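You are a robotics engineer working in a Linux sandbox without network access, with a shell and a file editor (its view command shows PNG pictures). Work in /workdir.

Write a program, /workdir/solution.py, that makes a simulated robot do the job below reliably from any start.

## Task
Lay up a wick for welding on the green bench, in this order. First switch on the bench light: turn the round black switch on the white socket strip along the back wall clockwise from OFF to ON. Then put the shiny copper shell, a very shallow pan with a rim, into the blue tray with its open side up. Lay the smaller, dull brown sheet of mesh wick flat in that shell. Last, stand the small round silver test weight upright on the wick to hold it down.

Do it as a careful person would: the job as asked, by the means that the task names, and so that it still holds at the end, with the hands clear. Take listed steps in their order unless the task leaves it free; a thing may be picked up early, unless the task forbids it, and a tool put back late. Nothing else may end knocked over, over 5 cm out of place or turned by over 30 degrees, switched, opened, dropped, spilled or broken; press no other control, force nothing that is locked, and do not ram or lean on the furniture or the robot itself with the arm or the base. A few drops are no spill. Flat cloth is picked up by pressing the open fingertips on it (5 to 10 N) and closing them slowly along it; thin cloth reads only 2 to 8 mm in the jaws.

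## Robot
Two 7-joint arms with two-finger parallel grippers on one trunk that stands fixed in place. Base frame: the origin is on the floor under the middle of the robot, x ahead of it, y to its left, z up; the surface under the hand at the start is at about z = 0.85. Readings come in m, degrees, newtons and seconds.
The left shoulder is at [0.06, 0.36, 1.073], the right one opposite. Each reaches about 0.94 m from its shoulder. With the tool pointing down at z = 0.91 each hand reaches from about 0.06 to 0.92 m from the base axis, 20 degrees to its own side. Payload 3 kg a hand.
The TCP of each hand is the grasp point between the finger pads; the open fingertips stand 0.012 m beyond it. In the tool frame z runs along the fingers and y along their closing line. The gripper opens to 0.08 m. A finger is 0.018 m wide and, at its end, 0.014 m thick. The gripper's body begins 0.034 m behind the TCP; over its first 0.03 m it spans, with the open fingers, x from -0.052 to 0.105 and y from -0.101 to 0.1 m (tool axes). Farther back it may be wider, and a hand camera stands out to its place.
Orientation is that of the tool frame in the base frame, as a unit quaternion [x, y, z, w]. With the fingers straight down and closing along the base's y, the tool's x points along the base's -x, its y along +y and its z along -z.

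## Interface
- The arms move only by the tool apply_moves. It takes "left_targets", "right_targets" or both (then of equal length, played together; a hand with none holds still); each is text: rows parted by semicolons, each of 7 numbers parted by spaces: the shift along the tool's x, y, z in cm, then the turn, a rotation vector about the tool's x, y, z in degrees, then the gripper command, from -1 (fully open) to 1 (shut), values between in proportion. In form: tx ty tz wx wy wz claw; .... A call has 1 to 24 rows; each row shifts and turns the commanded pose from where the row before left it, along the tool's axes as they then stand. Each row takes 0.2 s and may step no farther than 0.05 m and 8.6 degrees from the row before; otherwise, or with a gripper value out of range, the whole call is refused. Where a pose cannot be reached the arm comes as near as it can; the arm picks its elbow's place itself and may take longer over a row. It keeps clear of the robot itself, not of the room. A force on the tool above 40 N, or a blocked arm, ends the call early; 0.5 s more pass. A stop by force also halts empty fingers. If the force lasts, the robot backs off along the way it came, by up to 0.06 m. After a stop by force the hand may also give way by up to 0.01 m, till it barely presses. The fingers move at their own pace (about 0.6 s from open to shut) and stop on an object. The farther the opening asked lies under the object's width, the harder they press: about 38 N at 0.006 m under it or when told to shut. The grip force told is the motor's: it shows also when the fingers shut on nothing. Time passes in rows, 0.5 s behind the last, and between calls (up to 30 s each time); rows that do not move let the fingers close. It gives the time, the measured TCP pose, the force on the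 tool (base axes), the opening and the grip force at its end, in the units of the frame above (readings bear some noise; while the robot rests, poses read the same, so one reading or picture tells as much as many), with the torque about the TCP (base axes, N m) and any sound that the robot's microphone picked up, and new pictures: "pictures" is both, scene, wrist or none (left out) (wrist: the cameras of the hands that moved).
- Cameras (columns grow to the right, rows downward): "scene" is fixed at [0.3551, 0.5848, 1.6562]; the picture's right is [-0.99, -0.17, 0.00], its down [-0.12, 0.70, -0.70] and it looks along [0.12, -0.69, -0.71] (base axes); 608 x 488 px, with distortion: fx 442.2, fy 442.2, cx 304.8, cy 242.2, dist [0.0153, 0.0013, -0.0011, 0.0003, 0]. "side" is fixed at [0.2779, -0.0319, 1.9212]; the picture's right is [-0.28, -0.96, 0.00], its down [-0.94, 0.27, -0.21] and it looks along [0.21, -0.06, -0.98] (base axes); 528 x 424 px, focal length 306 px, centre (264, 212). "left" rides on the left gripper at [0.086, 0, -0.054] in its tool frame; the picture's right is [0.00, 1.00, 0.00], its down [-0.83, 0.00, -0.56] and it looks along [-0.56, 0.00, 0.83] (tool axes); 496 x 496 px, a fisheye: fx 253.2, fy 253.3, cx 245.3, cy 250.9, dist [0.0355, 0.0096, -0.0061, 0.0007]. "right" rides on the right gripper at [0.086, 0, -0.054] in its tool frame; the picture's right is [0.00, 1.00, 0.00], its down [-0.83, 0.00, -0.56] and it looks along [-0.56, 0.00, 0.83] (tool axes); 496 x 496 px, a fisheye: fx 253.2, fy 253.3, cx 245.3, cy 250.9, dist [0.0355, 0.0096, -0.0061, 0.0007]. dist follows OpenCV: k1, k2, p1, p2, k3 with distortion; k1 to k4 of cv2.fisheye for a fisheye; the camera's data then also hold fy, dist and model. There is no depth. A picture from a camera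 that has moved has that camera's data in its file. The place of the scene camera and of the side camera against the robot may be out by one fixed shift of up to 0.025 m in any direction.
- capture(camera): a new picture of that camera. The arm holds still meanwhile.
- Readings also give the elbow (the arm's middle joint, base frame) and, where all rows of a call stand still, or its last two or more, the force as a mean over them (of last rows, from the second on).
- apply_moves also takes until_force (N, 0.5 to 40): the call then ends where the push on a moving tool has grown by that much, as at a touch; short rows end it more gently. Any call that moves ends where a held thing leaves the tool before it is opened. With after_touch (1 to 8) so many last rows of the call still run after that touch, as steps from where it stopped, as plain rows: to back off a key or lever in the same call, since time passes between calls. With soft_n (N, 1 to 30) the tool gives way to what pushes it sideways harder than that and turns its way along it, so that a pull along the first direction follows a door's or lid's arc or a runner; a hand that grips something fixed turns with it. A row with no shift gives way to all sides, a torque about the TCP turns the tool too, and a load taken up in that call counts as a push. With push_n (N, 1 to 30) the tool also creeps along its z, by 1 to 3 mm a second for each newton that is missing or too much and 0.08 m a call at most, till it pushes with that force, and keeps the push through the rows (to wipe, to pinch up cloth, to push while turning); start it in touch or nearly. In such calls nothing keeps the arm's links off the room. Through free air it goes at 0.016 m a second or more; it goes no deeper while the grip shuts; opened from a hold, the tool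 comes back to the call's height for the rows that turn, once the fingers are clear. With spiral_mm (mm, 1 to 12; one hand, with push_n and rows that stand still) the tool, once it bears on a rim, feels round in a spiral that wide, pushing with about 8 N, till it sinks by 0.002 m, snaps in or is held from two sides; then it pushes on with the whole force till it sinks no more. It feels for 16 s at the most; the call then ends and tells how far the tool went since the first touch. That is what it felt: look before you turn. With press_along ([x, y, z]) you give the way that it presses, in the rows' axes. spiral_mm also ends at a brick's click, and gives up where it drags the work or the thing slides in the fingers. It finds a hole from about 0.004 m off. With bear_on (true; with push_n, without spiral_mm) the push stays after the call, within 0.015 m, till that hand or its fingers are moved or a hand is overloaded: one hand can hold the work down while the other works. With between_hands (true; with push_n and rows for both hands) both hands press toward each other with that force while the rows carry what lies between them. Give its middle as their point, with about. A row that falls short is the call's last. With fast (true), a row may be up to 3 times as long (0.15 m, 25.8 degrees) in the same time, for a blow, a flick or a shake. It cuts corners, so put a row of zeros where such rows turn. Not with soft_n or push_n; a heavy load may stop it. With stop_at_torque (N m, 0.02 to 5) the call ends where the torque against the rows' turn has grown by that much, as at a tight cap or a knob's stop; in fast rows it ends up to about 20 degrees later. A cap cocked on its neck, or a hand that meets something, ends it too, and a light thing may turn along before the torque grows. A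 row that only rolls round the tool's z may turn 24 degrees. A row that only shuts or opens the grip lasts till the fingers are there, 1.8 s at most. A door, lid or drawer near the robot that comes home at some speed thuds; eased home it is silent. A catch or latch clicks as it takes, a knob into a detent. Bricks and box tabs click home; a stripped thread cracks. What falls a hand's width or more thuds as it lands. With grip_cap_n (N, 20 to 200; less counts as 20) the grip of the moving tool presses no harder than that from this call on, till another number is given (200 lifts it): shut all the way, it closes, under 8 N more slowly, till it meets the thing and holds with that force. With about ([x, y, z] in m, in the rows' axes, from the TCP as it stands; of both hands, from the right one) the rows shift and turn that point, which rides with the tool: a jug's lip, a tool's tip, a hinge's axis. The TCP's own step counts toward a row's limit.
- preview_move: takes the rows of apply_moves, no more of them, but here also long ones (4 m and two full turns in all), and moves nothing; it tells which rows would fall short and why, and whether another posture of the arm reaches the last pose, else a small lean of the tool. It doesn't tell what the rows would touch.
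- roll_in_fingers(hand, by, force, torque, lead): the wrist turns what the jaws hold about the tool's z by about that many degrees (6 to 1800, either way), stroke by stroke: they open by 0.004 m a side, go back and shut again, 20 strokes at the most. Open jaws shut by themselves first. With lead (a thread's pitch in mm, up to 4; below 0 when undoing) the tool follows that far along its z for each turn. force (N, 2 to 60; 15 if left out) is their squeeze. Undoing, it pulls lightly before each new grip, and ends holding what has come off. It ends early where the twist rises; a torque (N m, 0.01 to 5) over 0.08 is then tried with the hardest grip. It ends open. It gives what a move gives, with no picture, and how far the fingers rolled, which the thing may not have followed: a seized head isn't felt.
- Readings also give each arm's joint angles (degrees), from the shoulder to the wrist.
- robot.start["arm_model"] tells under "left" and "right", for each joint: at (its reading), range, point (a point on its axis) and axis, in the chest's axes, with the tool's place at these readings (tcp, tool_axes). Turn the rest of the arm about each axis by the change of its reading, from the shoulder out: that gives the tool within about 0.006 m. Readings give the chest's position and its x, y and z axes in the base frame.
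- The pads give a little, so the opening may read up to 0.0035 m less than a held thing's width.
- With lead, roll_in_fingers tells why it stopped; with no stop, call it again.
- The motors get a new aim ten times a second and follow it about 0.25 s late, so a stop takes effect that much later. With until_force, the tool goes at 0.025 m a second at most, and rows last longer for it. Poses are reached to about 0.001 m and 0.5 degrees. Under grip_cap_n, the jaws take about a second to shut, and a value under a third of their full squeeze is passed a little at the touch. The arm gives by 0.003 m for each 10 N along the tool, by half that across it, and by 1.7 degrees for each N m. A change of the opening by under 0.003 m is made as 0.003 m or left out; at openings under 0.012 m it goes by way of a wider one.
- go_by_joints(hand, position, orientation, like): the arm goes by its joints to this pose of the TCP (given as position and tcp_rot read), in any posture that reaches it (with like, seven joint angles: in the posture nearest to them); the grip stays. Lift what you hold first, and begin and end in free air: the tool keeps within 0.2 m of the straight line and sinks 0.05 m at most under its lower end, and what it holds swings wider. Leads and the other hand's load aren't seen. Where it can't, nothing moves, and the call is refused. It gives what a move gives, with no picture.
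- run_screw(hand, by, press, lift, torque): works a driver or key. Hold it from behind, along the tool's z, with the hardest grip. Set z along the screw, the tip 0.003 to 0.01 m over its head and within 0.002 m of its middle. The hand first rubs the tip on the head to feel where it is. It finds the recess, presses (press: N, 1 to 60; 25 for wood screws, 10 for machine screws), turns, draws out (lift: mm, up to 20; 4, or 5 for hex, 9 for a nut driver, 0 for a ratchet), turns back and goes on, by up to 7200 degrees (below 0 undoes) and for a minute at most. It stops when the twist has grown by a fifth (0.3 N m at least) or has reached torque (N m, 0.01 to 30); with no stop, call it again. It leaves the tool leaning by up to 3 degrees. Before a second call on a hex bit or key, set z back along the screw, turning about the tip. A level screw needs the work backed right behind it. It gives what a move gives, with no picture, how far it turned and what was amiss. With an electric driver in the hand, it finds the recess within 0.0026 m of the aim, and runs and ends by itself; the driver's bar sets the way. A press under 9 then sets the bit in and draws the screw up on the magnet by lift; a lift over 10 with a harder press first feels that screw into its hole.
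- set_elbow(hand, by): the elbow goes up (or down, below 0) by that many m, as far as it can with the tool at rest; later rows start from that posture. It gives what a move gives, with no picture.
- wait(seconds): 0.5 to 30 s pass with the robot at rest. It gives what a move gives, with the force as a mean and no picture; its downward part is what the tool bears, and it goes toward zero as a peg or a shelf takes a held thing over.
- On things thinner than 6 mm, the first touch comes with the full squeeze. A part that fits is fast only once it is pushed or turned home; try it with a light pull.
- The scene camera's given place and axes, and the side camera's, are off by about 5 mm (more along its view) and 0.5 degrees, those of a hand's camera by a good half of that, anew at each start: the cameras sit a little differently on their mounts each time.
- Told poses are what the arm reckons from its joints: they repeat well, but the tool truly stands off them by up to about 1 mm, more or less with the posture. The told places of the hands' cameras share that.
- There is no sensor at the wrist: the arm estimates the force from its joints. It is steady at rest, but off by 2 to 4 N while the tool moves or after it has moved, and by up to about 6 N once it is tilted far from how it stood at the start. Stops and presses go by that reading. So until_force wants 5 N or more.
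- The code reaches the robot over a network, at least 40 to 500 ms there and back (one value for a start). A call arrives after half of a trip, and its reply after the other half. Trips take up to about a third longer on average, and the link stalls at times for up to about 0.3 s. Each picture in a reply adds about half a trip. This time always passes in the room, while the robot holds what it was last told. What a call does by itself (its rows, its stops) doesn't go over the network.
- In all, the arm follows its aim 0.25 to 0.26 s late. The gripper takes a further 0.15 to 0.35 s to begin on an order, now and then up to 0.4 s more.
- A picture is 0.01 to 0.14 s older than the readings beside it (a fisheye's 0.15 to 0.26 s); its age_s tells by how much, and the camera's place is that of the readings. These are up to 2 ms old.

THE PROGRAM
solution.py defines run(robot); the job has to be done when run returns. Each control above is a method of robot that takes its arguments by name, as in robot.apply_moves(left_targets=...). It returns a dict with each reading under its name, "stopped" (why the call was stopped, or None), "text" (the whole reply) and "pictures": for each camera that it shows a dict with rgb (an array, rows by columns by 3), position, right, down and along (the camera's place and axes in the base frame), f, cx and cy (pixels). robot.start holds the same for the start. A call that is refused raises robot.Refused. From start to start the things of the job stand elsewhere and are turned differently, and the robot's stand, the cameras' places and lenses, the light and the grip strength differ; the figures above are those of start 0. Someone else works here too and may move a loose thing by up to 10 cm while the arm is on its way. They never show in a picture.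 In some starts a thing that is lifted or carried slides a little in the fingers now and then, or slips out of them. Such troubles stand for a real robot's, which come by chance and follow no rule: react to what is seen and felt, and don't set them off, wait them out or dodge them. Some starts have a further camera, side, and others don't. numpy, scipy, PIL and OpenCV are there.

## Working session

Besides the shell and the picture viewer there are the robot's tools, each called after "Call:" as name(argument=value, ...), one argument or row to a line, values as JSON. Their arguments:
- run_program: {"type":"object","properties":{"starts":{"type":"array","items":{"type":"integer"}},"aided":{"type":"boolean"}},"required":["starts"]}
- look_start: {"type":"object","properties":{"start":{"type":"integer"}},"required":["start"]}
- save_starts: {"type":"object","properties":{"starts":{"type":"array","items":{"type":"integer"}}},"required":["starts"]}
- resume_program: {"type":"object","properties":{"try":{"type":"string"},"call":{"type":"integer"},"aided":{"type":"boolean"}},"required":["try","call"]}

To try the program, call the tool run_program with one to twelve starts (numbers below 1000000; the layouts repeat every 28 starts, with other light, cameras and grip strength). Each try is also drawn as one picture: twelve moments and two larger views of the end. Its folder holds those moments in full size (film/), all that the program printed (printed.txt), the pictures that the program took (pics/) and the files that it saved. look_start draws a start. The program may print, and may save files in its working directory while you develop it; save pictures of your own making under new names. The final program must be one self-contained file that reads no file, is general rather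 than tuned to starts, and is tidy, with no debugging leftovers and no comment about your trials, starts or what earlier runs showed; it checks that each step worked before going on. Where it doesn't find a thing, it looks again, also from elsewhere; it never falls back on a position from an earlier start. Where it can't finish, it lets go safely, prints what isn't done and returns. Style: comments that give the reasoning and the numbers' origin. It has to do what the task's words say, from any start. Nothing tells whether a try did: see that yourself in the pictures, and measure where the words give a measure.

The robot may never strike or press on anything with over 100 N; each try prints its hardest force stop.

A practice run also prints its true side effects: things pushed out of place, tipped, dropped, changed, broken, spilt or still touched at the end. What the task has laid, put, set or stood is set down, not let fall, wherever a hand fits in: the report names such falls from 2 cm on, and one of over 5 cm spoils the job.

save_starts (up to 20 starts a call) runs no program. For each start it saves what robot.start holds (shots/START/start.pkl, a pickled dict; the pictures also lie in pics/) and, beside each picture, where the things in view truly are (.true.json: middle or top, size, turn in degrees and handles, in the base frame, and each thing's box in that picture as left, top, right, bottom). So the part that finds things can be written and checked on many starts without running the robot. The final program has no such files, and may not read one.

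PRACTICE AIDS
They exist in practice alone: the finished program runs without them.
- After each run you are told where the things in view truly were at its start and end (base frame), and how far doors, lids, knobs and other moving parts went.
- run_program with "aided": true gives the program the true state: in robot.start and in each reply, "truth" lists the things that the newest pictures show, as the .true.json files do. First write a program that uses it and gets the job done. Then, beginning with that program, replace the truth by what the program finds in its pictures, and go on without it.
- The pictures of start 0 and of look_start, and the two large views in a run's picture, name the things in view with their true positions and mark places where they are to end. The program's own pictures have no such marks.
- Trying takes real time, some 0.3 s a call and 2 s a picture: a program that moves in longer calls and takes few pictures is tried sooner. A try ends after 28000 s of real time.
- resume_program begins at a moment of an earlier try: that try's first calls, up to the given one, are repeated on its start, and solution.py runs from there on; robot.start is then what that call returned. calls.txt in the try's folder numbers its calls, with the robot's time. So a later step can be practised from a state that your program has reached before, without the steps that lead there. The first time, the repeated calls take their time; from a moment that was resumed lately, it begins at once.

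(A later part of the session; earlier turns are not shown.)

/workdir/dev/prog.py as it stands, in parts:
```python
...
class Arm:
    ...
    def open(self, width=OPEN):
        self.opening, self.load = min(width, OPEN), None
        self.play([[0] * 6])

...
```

```bash
cd /workdir && cat src/a_head.py && cat src/h_job.py
```

```text
"""Lay up a wick for welding: light on, shell into the tray, wick into the shell, weight on the wick.

Everything is found with the two wrist cameras. Each thing is measured again right before it is gripped or
covered, and each step is checked in a new picture before the next one begins. Whatever has slipped or been
moved is looked for anew, and the work goes on from the first step that the pictures don't show as done.

Lengths are in metres, angles in degrees, places in the robot's base frame. The sizes of the gripper and the
robot's lags and errors come from its data sheet; the sizes of the things are measured ones.
"""
import itertools
from dataclasses import dataclass, replace

import cv2
import numpy as np
from scipy import ndimage
from scipy.optimize import least_squares
from scipy.spatial.transform import Rotation

BENCH = 0.850  # height of the bench top
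TIP = 0.012  # the fingertips stand this far beyond the TCP
OPEN = 0.080  # full opening of the jaws
UP = np.array([0.0, 0.0, 1.0])


class Trouble(Exception):
    """A step has gone wrong, or can't be done as planned."""


def turn(axis, degrees):
    return Rotation.from_euler(axis, degrees, degrees=True).as_matrix()


def stance(yaw, pitch=90.0, roll=0.0):
    """Tool axes with the fingers `pitch` below the level, heading `yaw`, rolled clockwise by `roll`."""
    return turn("z", yaw) @ turn("y", pitch - 90) @ np.diag([-1.0, 1.0, -1.0]) @ turn("z", roll)


def wrap(value, period=360.0):
    return (value + period / 2) % period - period / 2


def apart(first, second):
    return np.linalg.norm(np.subtract(first, second), axis=-1)


def disc(radius):
    span = np.arange(-int(radius), int(radius) + 1)
    return (np.hypot(*np.meshgrid(span, span)) <= radius).astype(np.uint8)


# ---------------------------------------------------------------------------------------------- the job

SQUEEZE = {"shell": 20, "wick": 20, "weight": 40}  # N; the thin parts get the lightest grip there is
GRIP_HEIGHT = {"shell": TIP, "wick": TIP, "weight": 0.020}  # the TCP above the thing's underside
KINDS = {kind.name: kind for kind in (TRAY, SHELL, WICK, WEIGHT)}
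LOOKING = BENCH + 0.085  # the TCP's height for a close look, with the fingertips well above the weight
# A toppled weight is gripped with the hand at the first pitch and let go at the second; each leaves the gripper's
# body 1 cm over the mat. It is then 20 degrees from upright, half of what it rights itself from.
RIGHTING_PITCHES = (68, 138)
# Where the left hand looks over the bench from: x, y, z, yaw. The right hand takes the mirror image.
LOOKOUTS = [(0.38, 0.20, 1.12, 0), (0.29, 0.17, 1.08, 0), (0.33, 0.33, 1.10, 25), (0.47, 0.17, 1.10, -15),
            (0.40, 0.27, 1.22, 50)]
SURE = 0.65  # a glint scores less than this, but so may the weight when it is seen at a slant
ATTEMPTS = 45  # three moves do the job; the rest is for things that slip or are moved


def jaws(span):
    """The opening that a thing this wide is approached with: 7 mm of play on each side, twice the cameras' error."""
    return min(span + 0.014, OPEN)


def sliding_jaws(plate, turned):
    """The opening for sliding a plate: enough to see it between the tips, and for a turn as much as fits on it."""
    return plate.length - 0.036 if turned else 0.016


def on_shell(thing):
    return bool(thing.place[2] > TRAY_FLOOR)


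def as_held(thing, pose):
    """A thing as the load of a hand in this pose. The jaws will centre and square it."""
    along = (thing.place - pose[:3]) @ turn("z", pose[3])[:, 0]
    place = np.array([along, 0, -GRIP_HEIGHT[thing.name]])
    return replace(thing, place=place, yaw=90 * round((thing.yaw - pose[3]) / 90))


def righting_points():
    """What hand and wrist sweep through while they stand the weight up, in the axes of the level hand."""
    wrist = list(itertools.product((-0.1, 0, 0.1), (-0.12, 0, 0.12), (-0.16, -0.26)))
    points = np.vstack([hand_points(jaws(TOPPLED.width)), wrist])
    return np.vstack([points @ stance(0, pitch).T @ stance(0) for pitch in np.linspace(*RIGHTING_PITCHES, 3)])


class Job:
    """Stacks the things. A `load` is a held thing, with its place and heading in the axes of the level hand.

    Choices go by a `price`, counted like metres of lost room: room round the hand comes first, comfort second.
    """

    def __init__(self, arms, bench):
        self.arms, self.bench = arms, bench
        self.arm, self.step = arms[0], SHELL  # the arm at work, and the thing whose turn it is
        self.aside = []  # places and headings at which the toppled weight can be stood up
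        self.homes = {}  # where each thing was taken from the mat, in case it has to go back there
        self.tried = []  # arm and heading of each try since the last that worked, so that others get their turn
        self.open_side_up = False  # whether the inside of the shell has been seen

    # -- getting there

    def other(self, arm):
        return self.arms[arm is self.arms[0]]

    def tries(self, arm, pose):
        return sum(arm is other and abs(wrap(pose[3] - yaw)) < 30 for other, yaw in self.tried)

    def strain(self, arm, pose):
        return arm.strain(pose, pose[3]) + 0.4 * self.tries(arm, pose)

    def travel(self, arm, pose, width):
        """Brings the empty hand to a pose: straight if that is near and clear, else from above.

        A large turn goes by way of above too, since that gives the arm a fresh posture.
        """
        self.arm, pose = arm, np.append(pose[:3], arm.unwind(pose[3], pose))
        way = np.linspace(arm.pose, pose, 12)
        near = arm.position[2] < 1.05 and apart(arm.position, pose[:3]) < 0.2 and abs(arm.yaw - pose[3]) < 35
        if not (near and all(map(arm.can_take, way)) and self.bench.room(way, hand_points(OPEN)).min() > 0.005):
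            for each in self.arms:
                each.rise()
            self.other(arm).park()
            arm.hover(pose, pose[3])
        arm.opening = width
        arm.go(pose)

    def stand_back(self, pose, points, *ignored):
        """The pose up to 6 cm behind this one from which the camera looks straight down past the fingers."""
        for back in (0.06, 0.045, 0.03, 0.015, 0):
            behind = pose - np.append(back * stance(pose[3])[:, 0], 0)
            room = self.bench.room(np.linspace(pose, behind, 4), points, *ignored).min()
            if room > 0.008 and self.arm.strain(behind, pose[3]) < np.inf:
                break
        return behind

    def faces_floor(self, place, yaw):
        """Whether a hand of this heading would see the weight's top against the floor. It shows up to 7 cm ahead."""
        return not self.bench.on_mat(place - 0.07 * stance(yaw)[:, 0], from_welder=-np.inf)

    def look_at(self, place, height):
        """A view from right above a place, with as little moving as may be. None if there is no room for the hand."""
        points, ways = hand_points(OPEN), []
        for arm, turned, back in itertools.product(self.arms, range(-180, 180, 15), (0.06, 0.03, 0)):
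            yaw = arm.yaw + turned
            pose = np.array([*(place - back * stance(yaw)[:, 0])[:2], height, yaw])
            if self.bench.room(pose, points)[0] > 0.008:
                price = 0.3 * self.strain(arm, pose) + (arm is not self.arm) + abs(turned) / 180 - 10 * back
                ways.append((price + self.faces_floor(place, yaw), arm, pose))
        price, arm, pose = min(ways, key=lambda way: way[0], default=(np.inf,) * 3)
        if price == np.inf:
            return None
        try:
            self.travel(arm, pose, OPEN)
        except Trouble as trouble:
            print("On the way to a close look:", trouble)
            return None
        return arm.bench_view()

    def survey(self, kinds):
        """Finds these things anew from high up, looking from more places for as long as one is missing or in doubt."""
        bench, scores = self.bench, dict.fromkeys(kinds, 0)
        for x, y, height, yaw in LOOKOUTS:
            views = []
            for arm in self.arms:
                arm.rise()
            for arm in sorted(self.arms, key=lambda arm: -arm.sign * arm.position[1]):  # the one in the way first
                arm.opening = OPEN
                try:
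                    arm.hover([x, -arm.sign * y], arm.sign * yaw, height)
                except Trouble as trouble:  # then it looks from where it is
                    print("On the way to a lookout:", trouble)
                views.append(arm.bench_view())
            for kind in [kind for kind in kinds if scores[kind] < SURE]:
                for thing, score in sorted((bench.find(view, kind) for view in views), key=lambda find: -find[1]):
                    if thing and max(score, scores[kind]) < SURE:
                        close = "tray" in bench.things and self.look_at(thing.place, LOOKING + 0.085)
                        thing, score = bench.find(close, kind, thing.place, thing.place[2]) if close else (None, 0)
                    if thing and score > scores[kind]:
                        scores[kind] = score
                        bench.note(thing)
                handled = kind in (SHELL, WICK) and kind.name in bench.things
                if handled and not scores[kind] and any(bench.spot(view, kind) for view in views):
                    scores[kind] = SURE
            if min(scores.values()) >= SURE:
                break
        if not all(scores.values()):
            raise Trouble("not found: " + ", ".join(kind.name for kind in kinds if not scores[kind]))

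    # -- taking

    def goes_on_stack(self, thing):
        return thing.name == self.step.name and not thing.toppled

    def goals(self, thing):
        """Places and headings for a thing, each with a price."""
        tray, shell, home = self.bench.things["tray"], self.bench.things["shell"], self.homes[thing.name]
        if thing.name == "shell":  # square to the tray, near its middle
            return [(tray.place + tray.axes @ [x, y, TRAY_FLOOR - BENCH], tray.yaw + yaw, 0.05 * np.hypot(x, y))
                    for x in (0, -0.02, 0.02, -0.04, 0.04) for y in (0, -0.012, 0.012) for yaw in range(0, 360, 90)]
        if thing.toppled:
            return self.aside
        turns, top = ((0, 180), shell.height) if thing.name == "wick" else (range(0, 360, 15), STACK)
        if self.goes_on_stack(thing):
            return [(shell.place + top * UP, shell.yaw + turned, 0) for turned in turns]
        return [(home.place, home.yaw + turned, 0) for turned in turns]

    def room_to_grip(self, thing, pose):
        """The room that the gripper has round a thing, both open and shut, and that the thing has once lifted."""
        load = as_held(thing, pose)
        lifted = replace(load, place=load.place + (CARRY - thing.place[2]) * UP)
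        points = np.vstack([hand_points(load.span, lifted), hand_points(jaws(load.span))])
        return self.bench.room(pose, points, thing.name, *["shell"] * on_shell(thing))[0]

    def room_to_lay(self, pose):
        """The room that the gripper has for laying the wick down."""
        return self.bench.room(pose, hand_points(jaws(WICK.width)), "shell", "wick")[0]

    def best_grip(self, thing):
        """The best way to grip a thing, as the room round the gripper, the arm and the pose."""
        if thing.toppled:  # across it, or end to end
            turns, shifts = range(0, 360, 90), (0, -0.005, 0.005)
        elif thing.name == "weight":
            turns, shifts = range(0, 360, 15), [0]
        else:  # across the short side; off the middle if something is in the way
            turns, shifts = (0, 180), (0, -0.01, 0.01, -0.02, 0.02)
        goals = [(place, heading) for place, heading, price in self.goals(thing) if price == 0]
        ways = []
        for turned, shift in itertools.product(turns, shifts):
            yaw = thing.yaw + turned
            pose = np.append(thing.place + shift * stance(yaw)[:, 0] + GRIP_HEIGHT[thing.name] * UP, yaw)
            room = min(self.room_to_grip(thing, pose), ROOMY)
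            blind = thing.name == "weight" and self.faces_floor(thing.place, yaw)
            ends = [np.append(place + shift * stance(heading + turned)[:, 0] + TIP * UP, heading + turned)
                    for place, heading in goals]
            if thing.name == "wick":  # it has one place only, and the hand must fit in there with this grip
                ends = [end for end in ends if self.room_to_lay(end) > 0.003]
            for arm in self.arms:
                onward = [arm.strain(end, end[3]) + abs(arm.unwind(end[3], end) - arm.unwind(yaw, pose)) / 300
                          for end in ends]
                strain = self.strain(arm, pose) + min(onward, default=np.inf)
                ways.append((0.002 * strain + 0.004 * blind + 0.15 * abs(shift) - room, room, arm, pose))
        price, *way = min(ways, key=lambda way: way[0])
        return way if price < np.inf else (-np.inf, None, None)

    def approach(self, kind, arm, pose):
        """Brings the open jaws round a thing. They come down in stages, and it is measured anew at each."""
        bench, thing = self.bench, self.bench.things[kind.name]
        self.tried.append((arm, pose[3]))
        self.travel(arm, raised(pose, 0.10), jaws(as_held(thing, pose).span))
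        for height in (0.04, 0) if kind is WEIGHT else (0.04, 0.008, 0):  # from lower down, its top is seen edge-on
            view, first = arm.bench_view(), height == 0.04
            for other in (TRAY, WEIGHT) if first else ():
                known = bench.things[other.name]
                near = other is not kind and view.shows(known) and known.outside(arm.position) < 0.15
                if near and not bench.confirm(view, other):  # a wide search might prefer a glint on the shell
                    bench.update(view, other)
            look = bench.update if first and not thing.toppled else bench.confirm  # low down, the tray may hide a side
            seen, before, thing = look(view, kind), thing, bench.things[kind.name]
            turned = wrap(thing.yaw - before.yaw, 180)
            pose = np.append(thing.place + turn("z", turned) @ (pose[:3] - before.place), pose[3] + turned)
            if (not seen or thing.toppled != before.toppled or abs(turned) > 6 or self.room_to_grip(thing, pose) < 0
                    or apart(thing.place, before.place) > 0.015):
                raise Trouble(f"the {kind.name} isn't where it was seen")
            arm.go(raised(pose, arm.position[2] - pose[2]))
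            if first:
                arm.go(raised(pose, height))
            elif height or kind is WEIGHT:
                arm.go(raised(pose, height), step=0.01, until_force=8)
        if kind is not WEIGHT:  # thin things are gripped with the tips on the ground
            if abs(arm.touch_down(pose)) > 0.0025:
                raise Trouble(f"the fingertips didn't reach the ground beside the {kind.name}")
            if not bench.confirm(arm.bench_view(), kind) or apart(bench.things[kind.name].place, thing.place) > 0.003:
< truncated lines 282-380 >
...       self.grip(load)
        try:
            self.carry(legs)
            arm.touch_down(self.aim(load))
        except Trouble:
            if arm.load:
                try:
                    self.carry(self.way_over(load, source))
                finally:
                    if arm.load:
                        arm.touch_down(arm.at_height(source[2]))
            raise
        finally:
            self.bench.note(self.in_room(load))
            arm.open(load.span + 0.010)

    # -- putting right what has been dropped

    def best_slide(self, thing, place, turned):
        """The best way to slide a plate, as the arm and its poses at the start and the end."""
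        bench, tray, leans, ways = self.bench, self.bench.things["tray"], self.bench.leans(thing), []
        sight = np.linspace([0.008, 0, TIP], [0.086, 0, -0.054], 20)  # the camera has to see between the tips
        width = sliding_jaws(thing, turned)
        points, tips = np.vstack([hand_points(width), sight]), np.multiply([-1, 1], width / 2 + 0.007)
        # In a tight spot the tips may overhang its edge, but the outline of a leaning plate is too rough for that.
        inset, enough = (0.009, 0.006) if leans else (0.004, ROOMY)
        x_limit, y_limit = np.array([thing.length, thing.width]) / 2 - inset - 0.0005
        for heading, x, y in itertools.product(thing.yaw + np.arange(0, 360, 15), np.linspace(-x_limit, x_limit, 9),
                                               np.linspace(-y_limit, y_limit, 7)):
            touch = thing.axes @ [x, y, thing.height + TIP]
            start = np.append(thing.place + touch, heading)
            end = np.append(np.append(place[:2], thing.place[2]) + turn("z", turned) @ touch, heading + turned)
            if thing.outside(start[:3] + np.outer(tips, stance(heading)[:, 1])).max() < -inset:
                room = min(bench.room(np.linspace(start, end, 5), points, "shell", "wick").min(), enough)
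                # Leaning inside the tray, it follows the tips best if they are near the wall. Leaning outside, it
                # would push the tray if they were. So the touch is as far out from the tray's middle as may be.
                price = 0.2 * np.hypot(x, y) - room - 0.6 * leans * tray.outside(start[:3])
                for arm in self.arms:
                    if room > 0 and arm.can_take([*end[:3], arm.unwind(heading, start) + turned]):
                        strain = self.strain(arm, start) + (arm is not self.arm) + abs(wrap(heading - arm.yaw)) / 180
                        ways.append((price + 0.002 * strain, arm, start, end))
        price, *way = min(ways, key=lambda way: way[0], default=[np.inf])
        if price == np.inf:
            raise Trouble(f"there is no room to slide the {thing.name}")
        return way

    def slide(self, thing, place, yaw):
        """Slides a plate to a place and heading, under both fingertips."""
        bench, turned = self.bench, wrap(yaw - thing.yaw, 180)
        step = 0.0015 if bench.leans(thing) else 0.004  # off a wall, slowly enough for the tips to sink with it
        arm, start, end = self.best_slide(thing, place, turned)
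        self.tried.append((arm, start[3]))
        self.travel(arm, raised(start, LOOKING - start[2]), sliding_jaws(thing, turned))
        arm.go(raised(start, 0.035), until_force=8)
        bench.update(arm.bench_view(), KINDS[thing.name])
        if apart(bench.things[thing.name].place, thing.place) > 0.02:
            raise Trouble(f"the {thing.name} isn't where it was seen")
        arm.touch_down(start)
        between = arm.position + plan_grid((-0.008, -0.004), (0.008, 0.004), 0.002, TIP) @ arm.axes.T
        if arm.bench_view().share("copper", between) < 0.3:  # bare tips would take the tray along
            raise Trouble(f"the {thing.name} isn't under the fingertips")
        # The push builds up in three still rows. The pads then grip the plate better than the ground does.
        arm.follow([(arm.pose, step)] * 3 + [(arm.pose + (end - start), step)], push_n=4)
        bench.note(replace(thing, place=place, yaw=thing.yaw + turned))

    def slide_goal(self, thing, merit):
        """The place and heading that a plate is best slid to, or None. `merit` is the room gained there.

        It is turned as little as may be, since it may follow no more than a third of the hand's turn.
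        """
        bench, inside, goals = self.bench, self.bench.in_tray(thing), []
        least = np.minimum(bench.gaps(thing, inside), 0.002) - 0.001  # it may stay as near to a thing as it is now
        for turned in (0, -30, 30, -60, 60, -90, 90) if inside and not bench.leans(thing) else [0]:
            for length, heading in itertools.product(np.geomspace(0.008, 0.13, 12), range(0, 360, 15)):
                shift = length * turn("z", heading)[:, 0]
                way = (replace(thing, place=thing.place + share * shift, yaw=thing.yaw + share * followed)
                       for followed in (turned, turned / 3) for share in np.linspace(1, 0.1, 10))
                end = next(way)
                free = bench.on_mat(end.outline()).all() and bench.gaps(end, inside).min() > 0.006
                worth = free and all(np.all(bench.gaps(plate, inside) > least) for plate in way) and merit(end)
                if worth > 0.005:
                    goals.append((0.05 * length - worth, (end.place, end.yaw)))
            if goals:
                break
        return min(goals, key=lambda goal: goal[0], default=[None])[-1]

    def righting_pose(self, arm, weight, spare=0.0):
        """The grip from which an arm can stand the toppled weight up, or None. The camera has to be over its knob."""
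        pose = np.append(weight.place - 0.002 * weight.axes[:, 0] + GRIP_HEIGHT["weight"] * UP, weight.yaw + 180)
        # The arm can lean the hand any way at middling reach, except back to itself or toward the other shoulder.
        wrist = weight.place - 0.2 * weight.axes[:, 0]
        twist = wrap(arm.sign * (pose[3] - arm.bearing(pose)))
        able = (-70 < twist < 130 and 0.42 + spare < arm.reach(pose) < 0.63 - spare
                and min(wrist[0] - 0.15, self.other(arm).reach(wrist) - 0.26) > spare)
        return pose if able and self.bench.room(pose, righting_points(), "weight")[0] > 0.006 + spare else None

    def lay_aside(self, weight):
        """Lays the toppled weight a hand's width away, or as near to that as it can be stood up."""
        places = plan_grid(self.bench.low + 0.06, self.bench.high - 0.03, 0.03, BENCH).reshape(-1, 3)
        places = sorted(places[self.bench.on_mat(places)], key=lambda place: abs(apart(place, weight.place) - 0.1))
        spots = ((arm, replace(weight, place=place, yaw=arm.bearing(place) + 180 + arm.sign * twist))
                 for place in places for arm in self.arms for twist in (-45, 0, 60, 105))
        good = ((spot.place, spot.yaw, 0) for arm, spot in spots if self.righting_pose(arm, spot, 0.015) is not None)
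        self.aside = list(itertools.islice(good, 20))
        if not self.aside:
            raise Trouble("there is no room to stand the weight up")
        self.move(WEIGHT)

    def stand_up(self):
        """Stands the toppled weight up. Where that can't be done or has failed, it first lays it somewhere better."""
        view = self.look_at(self.bench.things["weight"].place, LOOKING)
        if view:
            self.bench.update(view, WEIGHT)
        weight = self.bench.things["weight"]
        if not weight.toppled:
            return
        ways = [(arm, self.righting_pose(arm, weight)) for arm in self.arms]
        ways = [(arm, pose) for arm, pose in ways if pose is not None and self.tries(arm, pose) < 2]
        if not ways:
            return self.lay_aside(weight)
        self.approach(WEIGHT, *ways[0])
        arm, behind = self.arm, GRIP_HEIGHT["weight"] - weight.height / 2  # how far the TCP is from the weight's axis
        pivot, yaw, (first, last) = arm.position - behind * UP, arm.yaw, RIGHTING_PITCHES

        def lean(pitch, lift, **options):
            axes = stance(yaw, pitch)
            arm.glide(pivot + lift * UP - behind * axes[:, 2], axes, **options)
            if apart(arm.axes[:, 2], axes[:, 2]) > np.radians(4):
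                raise Trouble("the hand couldn't lean far enough")

        try:
            lean(first, 0)
            self.grip(replace(weight, yaw=0))
            lean(first, 0.015)
            lean(last, 0.015)
            lean(last, 0.006, step=0.001, until_force=10)  # the rim of its foot touches at a lift of 7 mm
            self.bench.note(replace(WEIGHT, place=pivot))
        finally:
            arm.open(jaws(weight.width))
            arm.glide([*arm.position[:2], LOOKING], stance(yaw), step=0.008)

    # -- checking and deciding

    def review(self, kind):
        """Lifts the hand off a thing, and sees where that has got to and whether the stack has been disturbed."""
        bench, arm = self.bench, self.arm
        if arm.position[2] < LOOKING - 0.005:
            arm.glide(arm.position + 0.02 * UP, step=0.005)
            arm.glide([*arm.position[:2], max(LOOKING, arm.position[2])])
        place = bench.things[kind.name].place
        shell = bench.things["shell"]
        for middle, height in ((place, LOOKING), (place, LOOKING + 0.085), (shell.place, LOOKING)):
            view = self.look_at(middle, height)
            if not view:
                continue
            if not bench.confirm(view, TRAY):
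                bench.update(view, TRAY)
            if kind is not SHELL and not bench.confirm(view, SHELL):
                if view.shows(shell):
                    bench.update(view, SHELL)
                elif shell.outside(place) < 0.06 and middle is place:  # it may have been pushed
                    continue
            if bench.spot(view, kind):
                break
        else:
            view = None
            self.survey([TRAY, kind])
        if kind is WEIGHT and bench.in_place(WICK) and not (view and bench.update_on_shell(view)):
            self.review(WICK)  # the weight may have shifted it
        if kind is SHELL is self.step and view and view.shows(bench.things["shell"]):
            self.open_side_up |= shows_pillars(view, bench.things["shell"])

    def room_over(self, shell):
        """The room that the hand has for laying the wick in a shell."""
        position = shell.place + (shell.height + TIP) * UP
        return min(max(self.room_to_lay([*position, shell.yaw + turned]) for turned in (0, 180)), ROOMY)

    def next_step(self):
        """The first thing that the pictures don't show in its place, or that leaves no room for the next."""
        bench = self.bench
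        step = next((kind for kind in (SHELL, WICK, WEIGHT) if not bench.in_place(kind)), None)
        cramped = step is WICK and not bench.plates_overlap() and self.room_over(bench.things["shell"]) < 0.004
        return SHELL if cramped else step

    def next_action(self):
        """What brings the step nearer: a thing to be moved, with the place and heading if it is to be slid."""
        bench = self.bench
        tray, shell, wick, weight = (bench.things[name] for name in KINDS)
        if self.step is WEIGHT or bench.in_tray(weight):  # what is in the tray too early has to go back first
            return WEIGHT, None
        if self.step is WICK and bench.plates_overlap():
            if bench.gaps(replace(wick, place=shell.place), True)[0] < 0:  # the tray's wall bars it, so it comes off
                free_end = -0.05 * np.sign((shell.place - tray.place) @ tray.axes[:, 0])
                return WICK, (tray.place + free_end * tray.axes[:, 0], wick.yaw)
            # The wick slides well under the tips but hardly turns. So it is slid to the middle, then gripped anew.
            if apart(wick.place[:2], shell.place[:2]) > 0.003:
                return WICK, (shell.place, wick.yaw)
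            if self.best_grip(wick)[0] < 0.002:
                return WICK, (shell.place, wick.yaw + np.clip(wrap(shell.yaw - wick.yaw, 180), -30, 30))
            return WICK, None
        kind = WICK if bench.in_tray(wick) and not bench.plates_overlap() else self.step
        thing = bench.things[kind.name]
        inside = bench.in_tray(thing)
        if bench.leans(thing):  # it lags behind the tips by up to 2 cm as it comes off the wall
            goal = self.slide_goal(thing, lambda plate: min(bench.gaps(plate, inside).min(), 0.02))
        elif kind is SHELL and inside:
            goal = self.slide_goal(thing, self.room_over)
        elif self.best_grip(thing)[0] < 0.003:
            goal = self.slide_goal(thing, lambda plate: self.best_grip(plate)[0])
        else:
            return kind, None
        if goal is None and kind is WICK and inside:  # the shell has to give way, toward the tray's other end
            away = tray.axes[:, 0] * np.sign((shell.place - wick.place) @ tray.axes[:, 0])
            edge = min(shell.outline() @ away)
            kind, goal = SHELL, self.slide_goal(shell, lambda plate: min(plate.outline() @ away) - edge)
        if goal is None:
            raise Trouble(f"there is no room to get at the {thing.name}")
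        return kind, goal

    def lay_up(self):
        """Works at the first step that isn't done, and looks at the outcome, until all are."""
        self.survey(KINDS.values())
        self.homes = dict(self.bench.things)
        for _ in range(ATTEMPTS):
            self.step = kind = self.next_step()
            if kind is None:
                return
            try:
                kind, goal = self.next_action()
                if goal:
                    self.slide(self.bench.things[kind.name], *goal)
                elif self.bench.things[kind.name].toppled:
                    self.stand_up()
                else:
                    self.move(kind)
                self.tried = []
            except Trouble as trouble:
                print(f"With the {kind.name}:", trouble)
            self.review(kind)
            if kind is not self.step:
                self.review(self.step)
        raise Trouble("too many tries have gone wrong")


STEPS = ["the light switched on", "the shell in the tray", "the wick in the shell", "the weight upright on the wick"]


def run(robot):
    arms, job = [Arm(robot, "left"), Arm(robot, "right")], None
    try:
        job = Job(arms, Bench(switch_on(arms)))
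        job.lay_up()
    except Trouble as trouble:  # whatever was held has been set down and let go by now
        print("Giving up:", trouble)
    for arm in arms:
        try:
            arm.rise()
        except Trouble as trouble:
            print("Clearing the hands:", trouble)
    done = 1 + (SHELL, WICK, WEIGHT, None).index(job.step) if job else 0
    if done > 1 and not job.open_side_up:
        print("In doubt: no picture showed the shell's open side.")
    print("Not done: " + ", ".join(STEPS[done:]) if STEPS[done:] else "Done: " + ", ".join(STEPS))
```

View /workdir/runs/058_start16803/film.png

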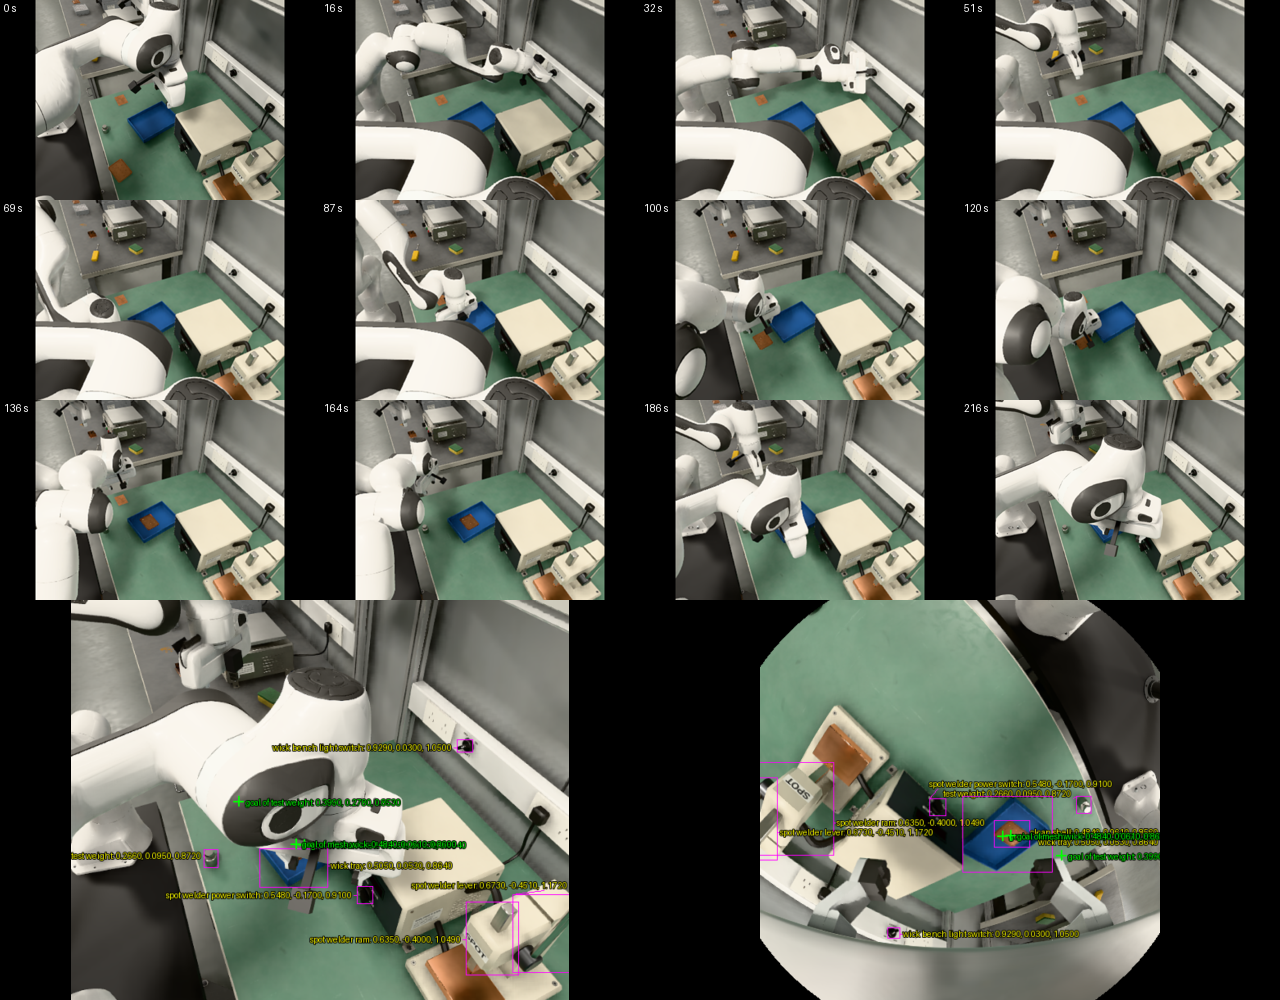

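```bash
cd /workdir && sed -n 228,345p src/h_job.py
```

```text
        if kind is not WEIGHT:  # thin things are gripped with the tips on the ground
            if abs(arm.touch_down(pose)) > 0.0025:
                raise Trouble(f"the fingertips didn't reach the ground beside the {kind.name}")
            if not bench.confirm(arm.bench_view(), kind) or apart(bench.things[kind.name].place, thing.place) > 0.003:
                raise Trouble(f"the {kind.name} isn't between the fingers")
            arm.level_tips()

    def straddle(self, arm, pose):
        """Stands the fingertips on the shell, on either side of the wick that lies askew on it."""
        self.tried.append((arm, pose[3]))
        self.travel(arm, raised(pose, LOOKING - pose[2]), SHELL.width - 0.004)  # so that both come down on its rim
        arm.go(raised(pose, 0.035), until_force=8)
        if abs(arm.touch_down(pose)) > 0.0025:
            raise Trouble("the fingertips didn't come down on the shell")
        arm.level_tips()

    def grip(self, load):
        arm = self.arm
        arm.shut(load.span, SQUEEZE[load.name])
        if not arm.holds(load):
            arm.opening = arm.width  # the tips may stand on it, so they are lifted before they part
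            arm.glide(arm.position + 0.006 * UP)
            arm.open(jaws(load.span))
            raise Trouble(f"the jaws didn't close on the {load.name}")
        arm.load = load

    # -- carrying and setting down

    def in_room(self, load):
        """A load as it stands in the room."""
        arm = self.arm
        return replace(load, place=arm.position + turn("z", arm.yaw) @ load.place, yaw=arm.yaw + load.yaw)

    def view_past(self, load):
        """A view of what lies under the load."""
        view = self.arm.bench_view()
        view.hide(self.in_room(load))
        return view

    def setting_pose(self, load):
        """The pose in which the load stands where it belongs."""
        arm, points, ways = self.arm, hand_points(jaws(load.span), load), []
        for place, heading, price in self.goals(load):
            yaw = heading - load.yaw
            position = place - turn("z", yaw) @ load.place
            pose = np.append(position, arm.unwind(yaw, position))
            room = self.bench.room(pose, points, "shell", "wick", load.name)[0]
            # The hand comes to this place twice more, so it is worth some way to keep far from the welder.
            welder = min(min(part.outside(position) for part in self.bench.welder[:2]), 0.15)
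            price += 0.002 * arm.strain(position, yaw) + 0.00003 * abs(pose[3] - arm.yaw) - 0.1 * welder
            if room > 0.002 and price < np.inf:
                ways.append((price - min(room, ROOMY) - 0.004 * self.is_over(pose), pose))
        if not ways:
            raise Trouble(f"there is no room to set the {load.name} down")
        return min(ways, key=lambda way: way[0])[1]

    def is_over(self, pose):
        return apart(pose[:2], self.arm.position[:2]) < 0.008 and abs(pose[3] - self.arm.yaw) < 5

    def way_over(self, load, pose):
        """The legs that lift the load and carry it, level and round whatever is in the way, to over a pose."""
        start = self.arm.at_height(CARRY - load.place[2])
        corners = self.bench.route(self.arm, start, raised(pose, start[2] - pose[2]), load)
        step = 0.02 if load.name == "weight" else 0.04  # should the weight slip, it mustn't be driven into the tray
        return [(start, 0.015), *((corner, step) for corner in corners)]

    def carry(self, legs):
        stopped = self.arm.follow(legs)
        if stopped:
            raise Trouble(f"the {self.arm.side} hand was stopped on its way: {stopped}")

    def aim(self, load):
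        """Measures what the load goes on, and follows it if it has been moved. Gives the setting pose."""
        arm, bench = self.arm, self.bench
        below = TRAY if load.name == "shell" else SHELL
        for _ in range(3):
            if self.goes_on_stack(load) and not bench.confirm(self.view_past(load), below):
                arm.go(self.stand_back(arm.pose, hand_points(load.span, load), load.name))
                view = self.view_past(load)
                bench.update(view, TRAY)
                if not bench.update(view, below):
                    raise Trouble(f"the {below.name} isn't where it was seen")
            pose = self.setting_pose(load)
            if self.is_over(pose):
                return pose
            self.carry(self.way_over(load, pose))
        raise Trouble(f"the {load.name} couldn't be brought over its place")

    def move(self, kind):
        """Takes a thing to its place. If that goes wrong while it is held, it is put back where it lay."""
        room, arm, pose = self.best_grip(self.bench.things[kind.name])
        if room < 0:
            raise Trouble(f"there is no room to get at the {kind.name}")
        if kind is WICK and on_shell(self.bench.things["wick"]):
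            self.straddle(arm, pose)
        else:
            self.approach(kind, arm, pose)
        thing = self.bench.things[kind.name]
        if not (self.bench.in_tray(thing) or thing.toppled):
            self.homes[kind.name] = thing
        source, load = arm.pose, as_held(thing, arm.pose)
        legs = self.way_over(load, self.setting_pose(load))
        self.grip(load)
        try:
            self.carry(legs)
            arm.touch_down(self.aim(load))
        except Trouble:
            if arm.load:
                try:
                    self.carry(self.way_over(load, source))
                finally:
                    if arm.load:
                        arm.touch_down(arm.at_height(source[2]))
            raise
        finally:
            self.bench.note(self.in_room(load))
            arm.open(load.span + 0.010)
```

```bash
cd /workdir && cat src/e_arm.py; ls runs/058_start16803/pics | grep png | tr '\n' ' '
```

```text
# ---------------------------------------------------------------------------------------------- the arms

def straight(start, axes, end, end_axes, step):
    """Rows that lead the TCP along a straight line, by `step` a row and within the limit of 8.6 degrees."""
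    shift = np.asarray(end) - start
    spin = Rotation.from_matrix(axes.T @ end_axes).as_rotvec(degrees=True)
    count = int(max(np.linalg.norm(shift) / step, np.linalg.norm(spin) / 8)) + 1
    frames = axes @ Rotation.from_rotvec(np.outer(np.arange(count) / count, spin), degrees=True).as_matrix()
    return [[*shift @ frame / count, *spin / count] for frame in frames]


def raised(pose, by):
    return pose + [0, 0, by, 0]


class Arm:
    """One arm with its gripper and wrist camera. A `pose` is x, y, z and yaw of the TCP, with the fingers down."""

    def __init__(self, robot, side):
        self.robot, self.side = robot, side
        self.sign = 1 if side == "right" else -1  # the left arm's joints count as the mirror image
        self.shoulder = np.array(robot.start["chest position"]) + [0.06, -0.36 * self.sign, 0]
        self.opening, self.load = OPEN, None  # the opening asked for, and the thing in the jaws
        self.mount_error, self.pad_pictures = np.zeros(3), []
        self.tints = None
        self.read(robot.start)
        self.calibrate(robot.start["pictures"][side])

    def read(self, reply):
        self.position = np.array(reply[self.side + "_position"])
        self.axes = Rotation.from_quat(reply[self.side + "_tcp_rot"]).as_matrix()
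        self.width, self.squeeze = reply[self.side + "_gripper_width"], reply[self.side + "_gripper_force"]
        return reply

    def call(self, control, **arguments):
        try:
            return self.read(control(**arguments))
        except self.robot.Refused as refusal:
            raise Trouble(f"a move of the {self.side} arm was refused: {refusal}") from None

    def calibrate(self, picture):
        """The camera sits up to 8 mm off its told place. The first pictures with open jaws tell how.

        They are averaged, so that the pads stand out even if one has something black behind it.
        """
        if self.width > OPEN - 0.0005 and len(self.pad_pictures) < 10:
            view = View(picture)
            self.pad_pictures.append(view.lightness())
            self.mount_error = view.find_mount_error(np.mean(self.pad_pictures, axis=0))

    def picture(self):
        """A picture after a still row: pictures are 0.2 s old, and the arm must have been at rest by then."""
        picture = self.play([[0] * 6], pictures="wrist")["pictures"][self.side]
        self.calibrate(picture)
        return picture

    def view(self):
        picture = self.picture()
        return View(picture, self.mount_error)

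    def bench_view(self):
        return BenchView(self.picture(), self)

    def bearing(self, place):
        return np.degrees(np.arctan2(place[1] - self.shoulder[1], place[0] - self.shoulder[0]))

    def reach(self, place):
        return np.hypot(place[0] - self.shoulder[0], place[1] - self.shoulder[1])

    def unwind(self, yaw, place):
        """Of the equal headings of the downward hand, the one in the middle turn of the last joint's range."""
        middle = self.bearing(place) + 45 * self.sign
        return middle + wrap(yaw - middle)

    def can_take(self, pose):
        reach, bearing = self.reach(pose), self.bearing(pose)
        to_wrist = np.hypot(reach, pose[2] + 0.212 - self.shoulder[2])  # 0.253 with the elbow folded to its end
        return (to_wrist > 0.26 and 0.17 < reach < 0.75  # farther out, the hand can't stay upright
                and self.sign * bearing < 74  # farther across, the trunk is in the way
                and -108 < self.sign * (pose[3] - bearing) < 198)  # the last joint gives from -119 to 209

    def strain(self, place, yaw):
        """How awkward a downward pose is, from 0 to about 1; infinite where the arm can't take it."""
        yaw, reach, bearing = self.unwind(yaw, place), self.reach(place), self.bearing(place)
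        if not all(self.can_take([*place[:3], yaw + spare]) for spare in (-5, 5)):
            return np.inf
        folded = 15 * max(0.37 - reach, 0)  # close to the shoulder, the force estimate gets poor
        across = max(self.sign * bearing - 70, 0) / 2
        return abs(yaw - bearing) / 300 + ((reach - 0.47) / 0.4) ** 2 + folded + across

    @property
    def yaw(self):
        return self.unwind(np.degrees(np.arctan2(-self.axes[0, 1], self.axes[1, 1])), self.position)

    @property
    def pose(self):
        return np.append(self.position, self.yaw)

    def play(self, rows, **options):
        """Plays rows of shift (m) and turn (degrees), 24 to a call, until they end or a call is stopped."""
        claw = 1 - 2 * self.opening / OPEN
        lines = [" ".join(f"{value:.4f}" for value in (*np.multiply(row[:3], 100), *row[3:], claw)) for row in rows]
        for first in range(0, len(lines), 24):
            options[self.side + "_targets"] = "; ".join(lines[first:first + 24])
            reply = self.call(self.robot.apply_moves, **options)
            if reply["stopped"]:
                break
        if self.load and (not self.holds(self.load) or "left the tool" in str(reply["stopped"])):
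            name, self.load = self.load.name, None
            raise Trouble(f"the {name} slipped out of the fingers")
        return reply

    def glide(self, position, axes=None, step=0.03, **options):
        rows = straight(self.position, self.axes, position, self.axes if axes is None else axes, step)
        return self.play(rows, **options)

    def jump(self, position, axes, like):
        """Goes through free air by the joints, ending in the posture nearest to `like`."""
        reply = self.call(self.robot.go_by_joints, hand=self.side, position=list(map(float, position)),
                          orientation=Rotation.from_matrix(axes).as_quat().tolist(), like=list(map(float, like)))
        if reply["stopped"]:
            raise Trouble(f"the {self.side} arm was stopped: {reply['stopped']}")

    def hover(self, place, yaw, height=1.12):
        """Comes over a place, fingers down and elbow up, high above the welder's box."""
        bearing = self.sign * self.bearing(place)
        like = [bearing, -20, 0, 130, 0, 70, bearing - self.sign * self.unwind(yaw, place)]
        self.jump([place[0], place[1], height], stance(yaw), like)

    def rise(self):
        """Lifts the hand to where a move by the joints, which may sink by 5 cm, still clears the welder's box."""
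        if self.position[2] < 1.07:
            self.glide([*self.position[:2], 1.10])

    def park(self):
        self.hover(self.shoulder + [0.25, -0.18 * self.sign, 0], -20 * self.sign, 1.22)

    def follow(self, legs, **options):
        """Goes through (pose, step) pairs in one run. Tells whether it was stopped."""
        rows, last, axes = [], self.pose, self.axes
        for pose, step in legs:
            if apart(pose[:3], last[:3]) > 1e-6:
                rows += straight(last[:3], axes, pose[:3], stance(pose[3]), step)
            else:  # rows that only roll may be longer; a leg of no length is a short rest
                count = int(abs(pose[3] - last[3]) / 20) + 1
                rows += [[0, 0, 0, 0, 0, (last[3] - pose[3]) / count]] * count
            last, axes = pose, stance(pose[3])
        return self.play(rows, **options)["stopped"]

    def go(self, pose, step=0.03, **options):
        """Glides to a pose and makes sure that it got there."""
        pose = np.append(pose[:3], self.yaw + wrap(pose[3] - self.yaw))
        if apart(self.position, pose[:3]) < 0.001 and abs(self.yaw - pose[3]) < 0.6:  # as near as it gets
            return
        for _ in range(2):
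            stopped = self.follow([(pose, step)], **options)
            if not stopped and apart(self.position, pose[:3]) < 0.003:
                return
        raise Trouble(f"the {self.side} hand didn't get where it was sent: {stopped}")

    def at_height(self, height):
        """The pose straight above or below the hand."""
        return raised(self.pose, height - self.position[2])

    def touch_down(self, pose):
        """Lowers the hand till something bears it, gently for the last 4 mm. Gives how far above `pose` that was."""
        pose = np.append(pose[:3], self.yaw + wrap(pose[3] - self.yaw))
        for _ in range(3):  # a stop that comes early may be the force estimate's noise
            height = self.position[2] - pose[2]
            legs = [(raised(pose, height), 0.005), (raised(pose, 0.004), 0.005)] if height > 0.006 else []
            stopped = self.follow([*legs, (raised(pose, -0.004), 0.0007)], until_force=5)
            left = self.position[2] - pose[2]
            if not stopped or left < 0.0015 or height - left < 0.002:
                break
        return left

    def level_tips(self):
        """Touches down anew till both fingertips rest on the ground.

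        A slant of 0.2 degrees lets the higher one ride over a thin plate's edge. Pressing is no cure, since the
        pads then catch on the mat as they close.
        """
        pose = self.pose
        for _ in range(10):
            if abs(np.degrees(self.axes[2, 1])) < 0.1:
                return
            self.follow([(raised(pose, 0.005), 0.005)])
            self.touch_down(pose)
            self.play([[0] * 6])

    def open(self, width=OPEN):
        self.opening, self.load = min(width, OPEN), None
        self.play([[0] * 6])

    def shut(self, width, force):
        """Squeezes something of that width. On nothing, the jaws end plainly narrower."""
        self.opening = max(width - 0.012, 0)
        self.play([[0] * 6], grip_cap_n=force)

    def holds(self, load):
        return self.squeeze > 5 and -0.004 < self.width - load.span < 0.002  # the pads give by up to 3.5 mm


000_left.png 000_right.png 000_scene.png 000_side.png 002_left.png 005_right.png 009_left.png 011_left.png 013_left.png 029_left.png 034_left.png 037_right.png 042_left.png 046_left.png 050_left.png 052_left.png 061_left.png 068_right.png 070_right.png 072_right.png 075_right.png 086_right.png 093_right.png 096_right.png 099_right.png 101_right.png 104_right.png 119_right.png 121_right.png 127_right.png 130_right.png 133_left.png 135_left.png 137_right.png 140_left.png 142_right.png 144_left.png 147_right.png 149_left.png 151_right.png 
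```

```bash
cd /workdir && python3 -c "
from PIL import Image
ims=[Image.open(f'runs/058_start16803/pics/{n}_right.png') for n in ('093','096','099','101','104','119')]
W=Image.new('RGB',(496*3,496*2))
for i,m in enumerate(ims): W.paste(m,(496*(i%3),496*(i//3)))
W.save('dev/m_16803.png')
"; cat src/z_dbg.py; cat dev/build.sh; cat runs/058_start16803/pics/101_right.json | head -c 900; sed -n 1,3p runs/058_start16803/calls.txt
```

```text
_NM={'shell':'clean shell','wick':'mesh wick','tray':'wick tray','weight':'test weight'}
def _err(t):
    tt=T(_NM[t.name])
    return '' if not tt else f"err {((t.place[:2]-tt['centre'][:2])*1000).round(1)} z{(t.place[2]-tt['foot_top_z'][0])*1000:.1f} y{wrap(t.yaw-tt['yaw'],180):.1f} tilt{tt['tilt']} {'LYING' if t.toppled else ''}" if 'foot_top_z' in tt else '?'
_find=Bench.find
def _f(self,view,kind,near=None,foot=BENCH):
    t,s=_find(self,view,kind,near,foot); _say(f'      find {kind.name} {s:.2f}',*((t.place,round(t.yaw,1),_err(t)) if t else ())); return t,s
Bench.find=_f
_fit=fit_outline
def fit_outline(view,thing,slack):
    t,s=_fit(view,thing,slack); _say(f'        fit {t.name} {s}',_err(t)); return t,s
def _log(cls,name,fmt):
    f=getattr(cls,name)
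    def g(self,*a):
        r=f(self,*a); _say('    ',name,fmt(self,a,r)); return r
    setattr(cls,name,g)
_log(Bench,'update_on_shell',lambda s,a,r:f"{r} "+(f"{((s.things['wick'].place-s.things['shell'].place)@s.things['shell'].axes*1000).round(1)} {_err(s.things['wick'])}" if r else ''))
_log(Bench,'update_leaning',lambda s,a,r:f"{r} "+(_err(s.things[a[1].name]) if r else ''))
_log(Job,'next_action',lambda s,a,r:f"##### step {s.step.name}: {r[0].name} {r[1]}")
_log(Bench,'confirm',lambda s,a,r:f"{a[1].name} {r} "+_err(s.things[a[1].name]))
_log(Job,'aim',lambda s,a,r:f"{(a[0].place*1000).round(1)}")
_ja=Job.lay_up
def _lay(self):
    try: _ja(self)
    finally:
        s,w,g,t=(T(_NM[n]) for n in('shell','wick','weight','tray'))
        a=turn('z',s['yaw'])
        _print('END wick',((np.array(w['centre'])-s['centre'])@a*1000).round(1),'yaw',round(wrap(w['yaw']-s['yaw'],180)),'tilt',w['tilt'],'| weight',((np.array(g['centre'])-w['centre'])@a*1000).round(1),'tilt',g['tilt'],'| shell',((np.array(s['centre'])-t['centre'])@turn('z',t['yaw'])*1000).round(),s['tilt'])
Job.lay_up=_lay
cd /workdir; cat src/[a-y]_*.py $1 dev/wrap.py > solution.py; cat src/[a-y]_*.py > dev/prog.py
{"position": [0.4066, 0.1923, 0.9236], "right": [-0.9968, -0.0799, -0.0012], "down": [-0.0668, 0.8243, 0.5621], "along": [-0.044, 0.5604, -0.8271], "f": 253.2, "cx": 245.3, "cy": 250.9, "fy": 253.3, "dist": [0.0355, 0.0096, -0.0061, 0.0007], "model": "fisheye", "age_s": 0.23}1 2.3 s go_by_joints
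2 3.1 s apply_moves
3 5.2 s go_by_joints
```

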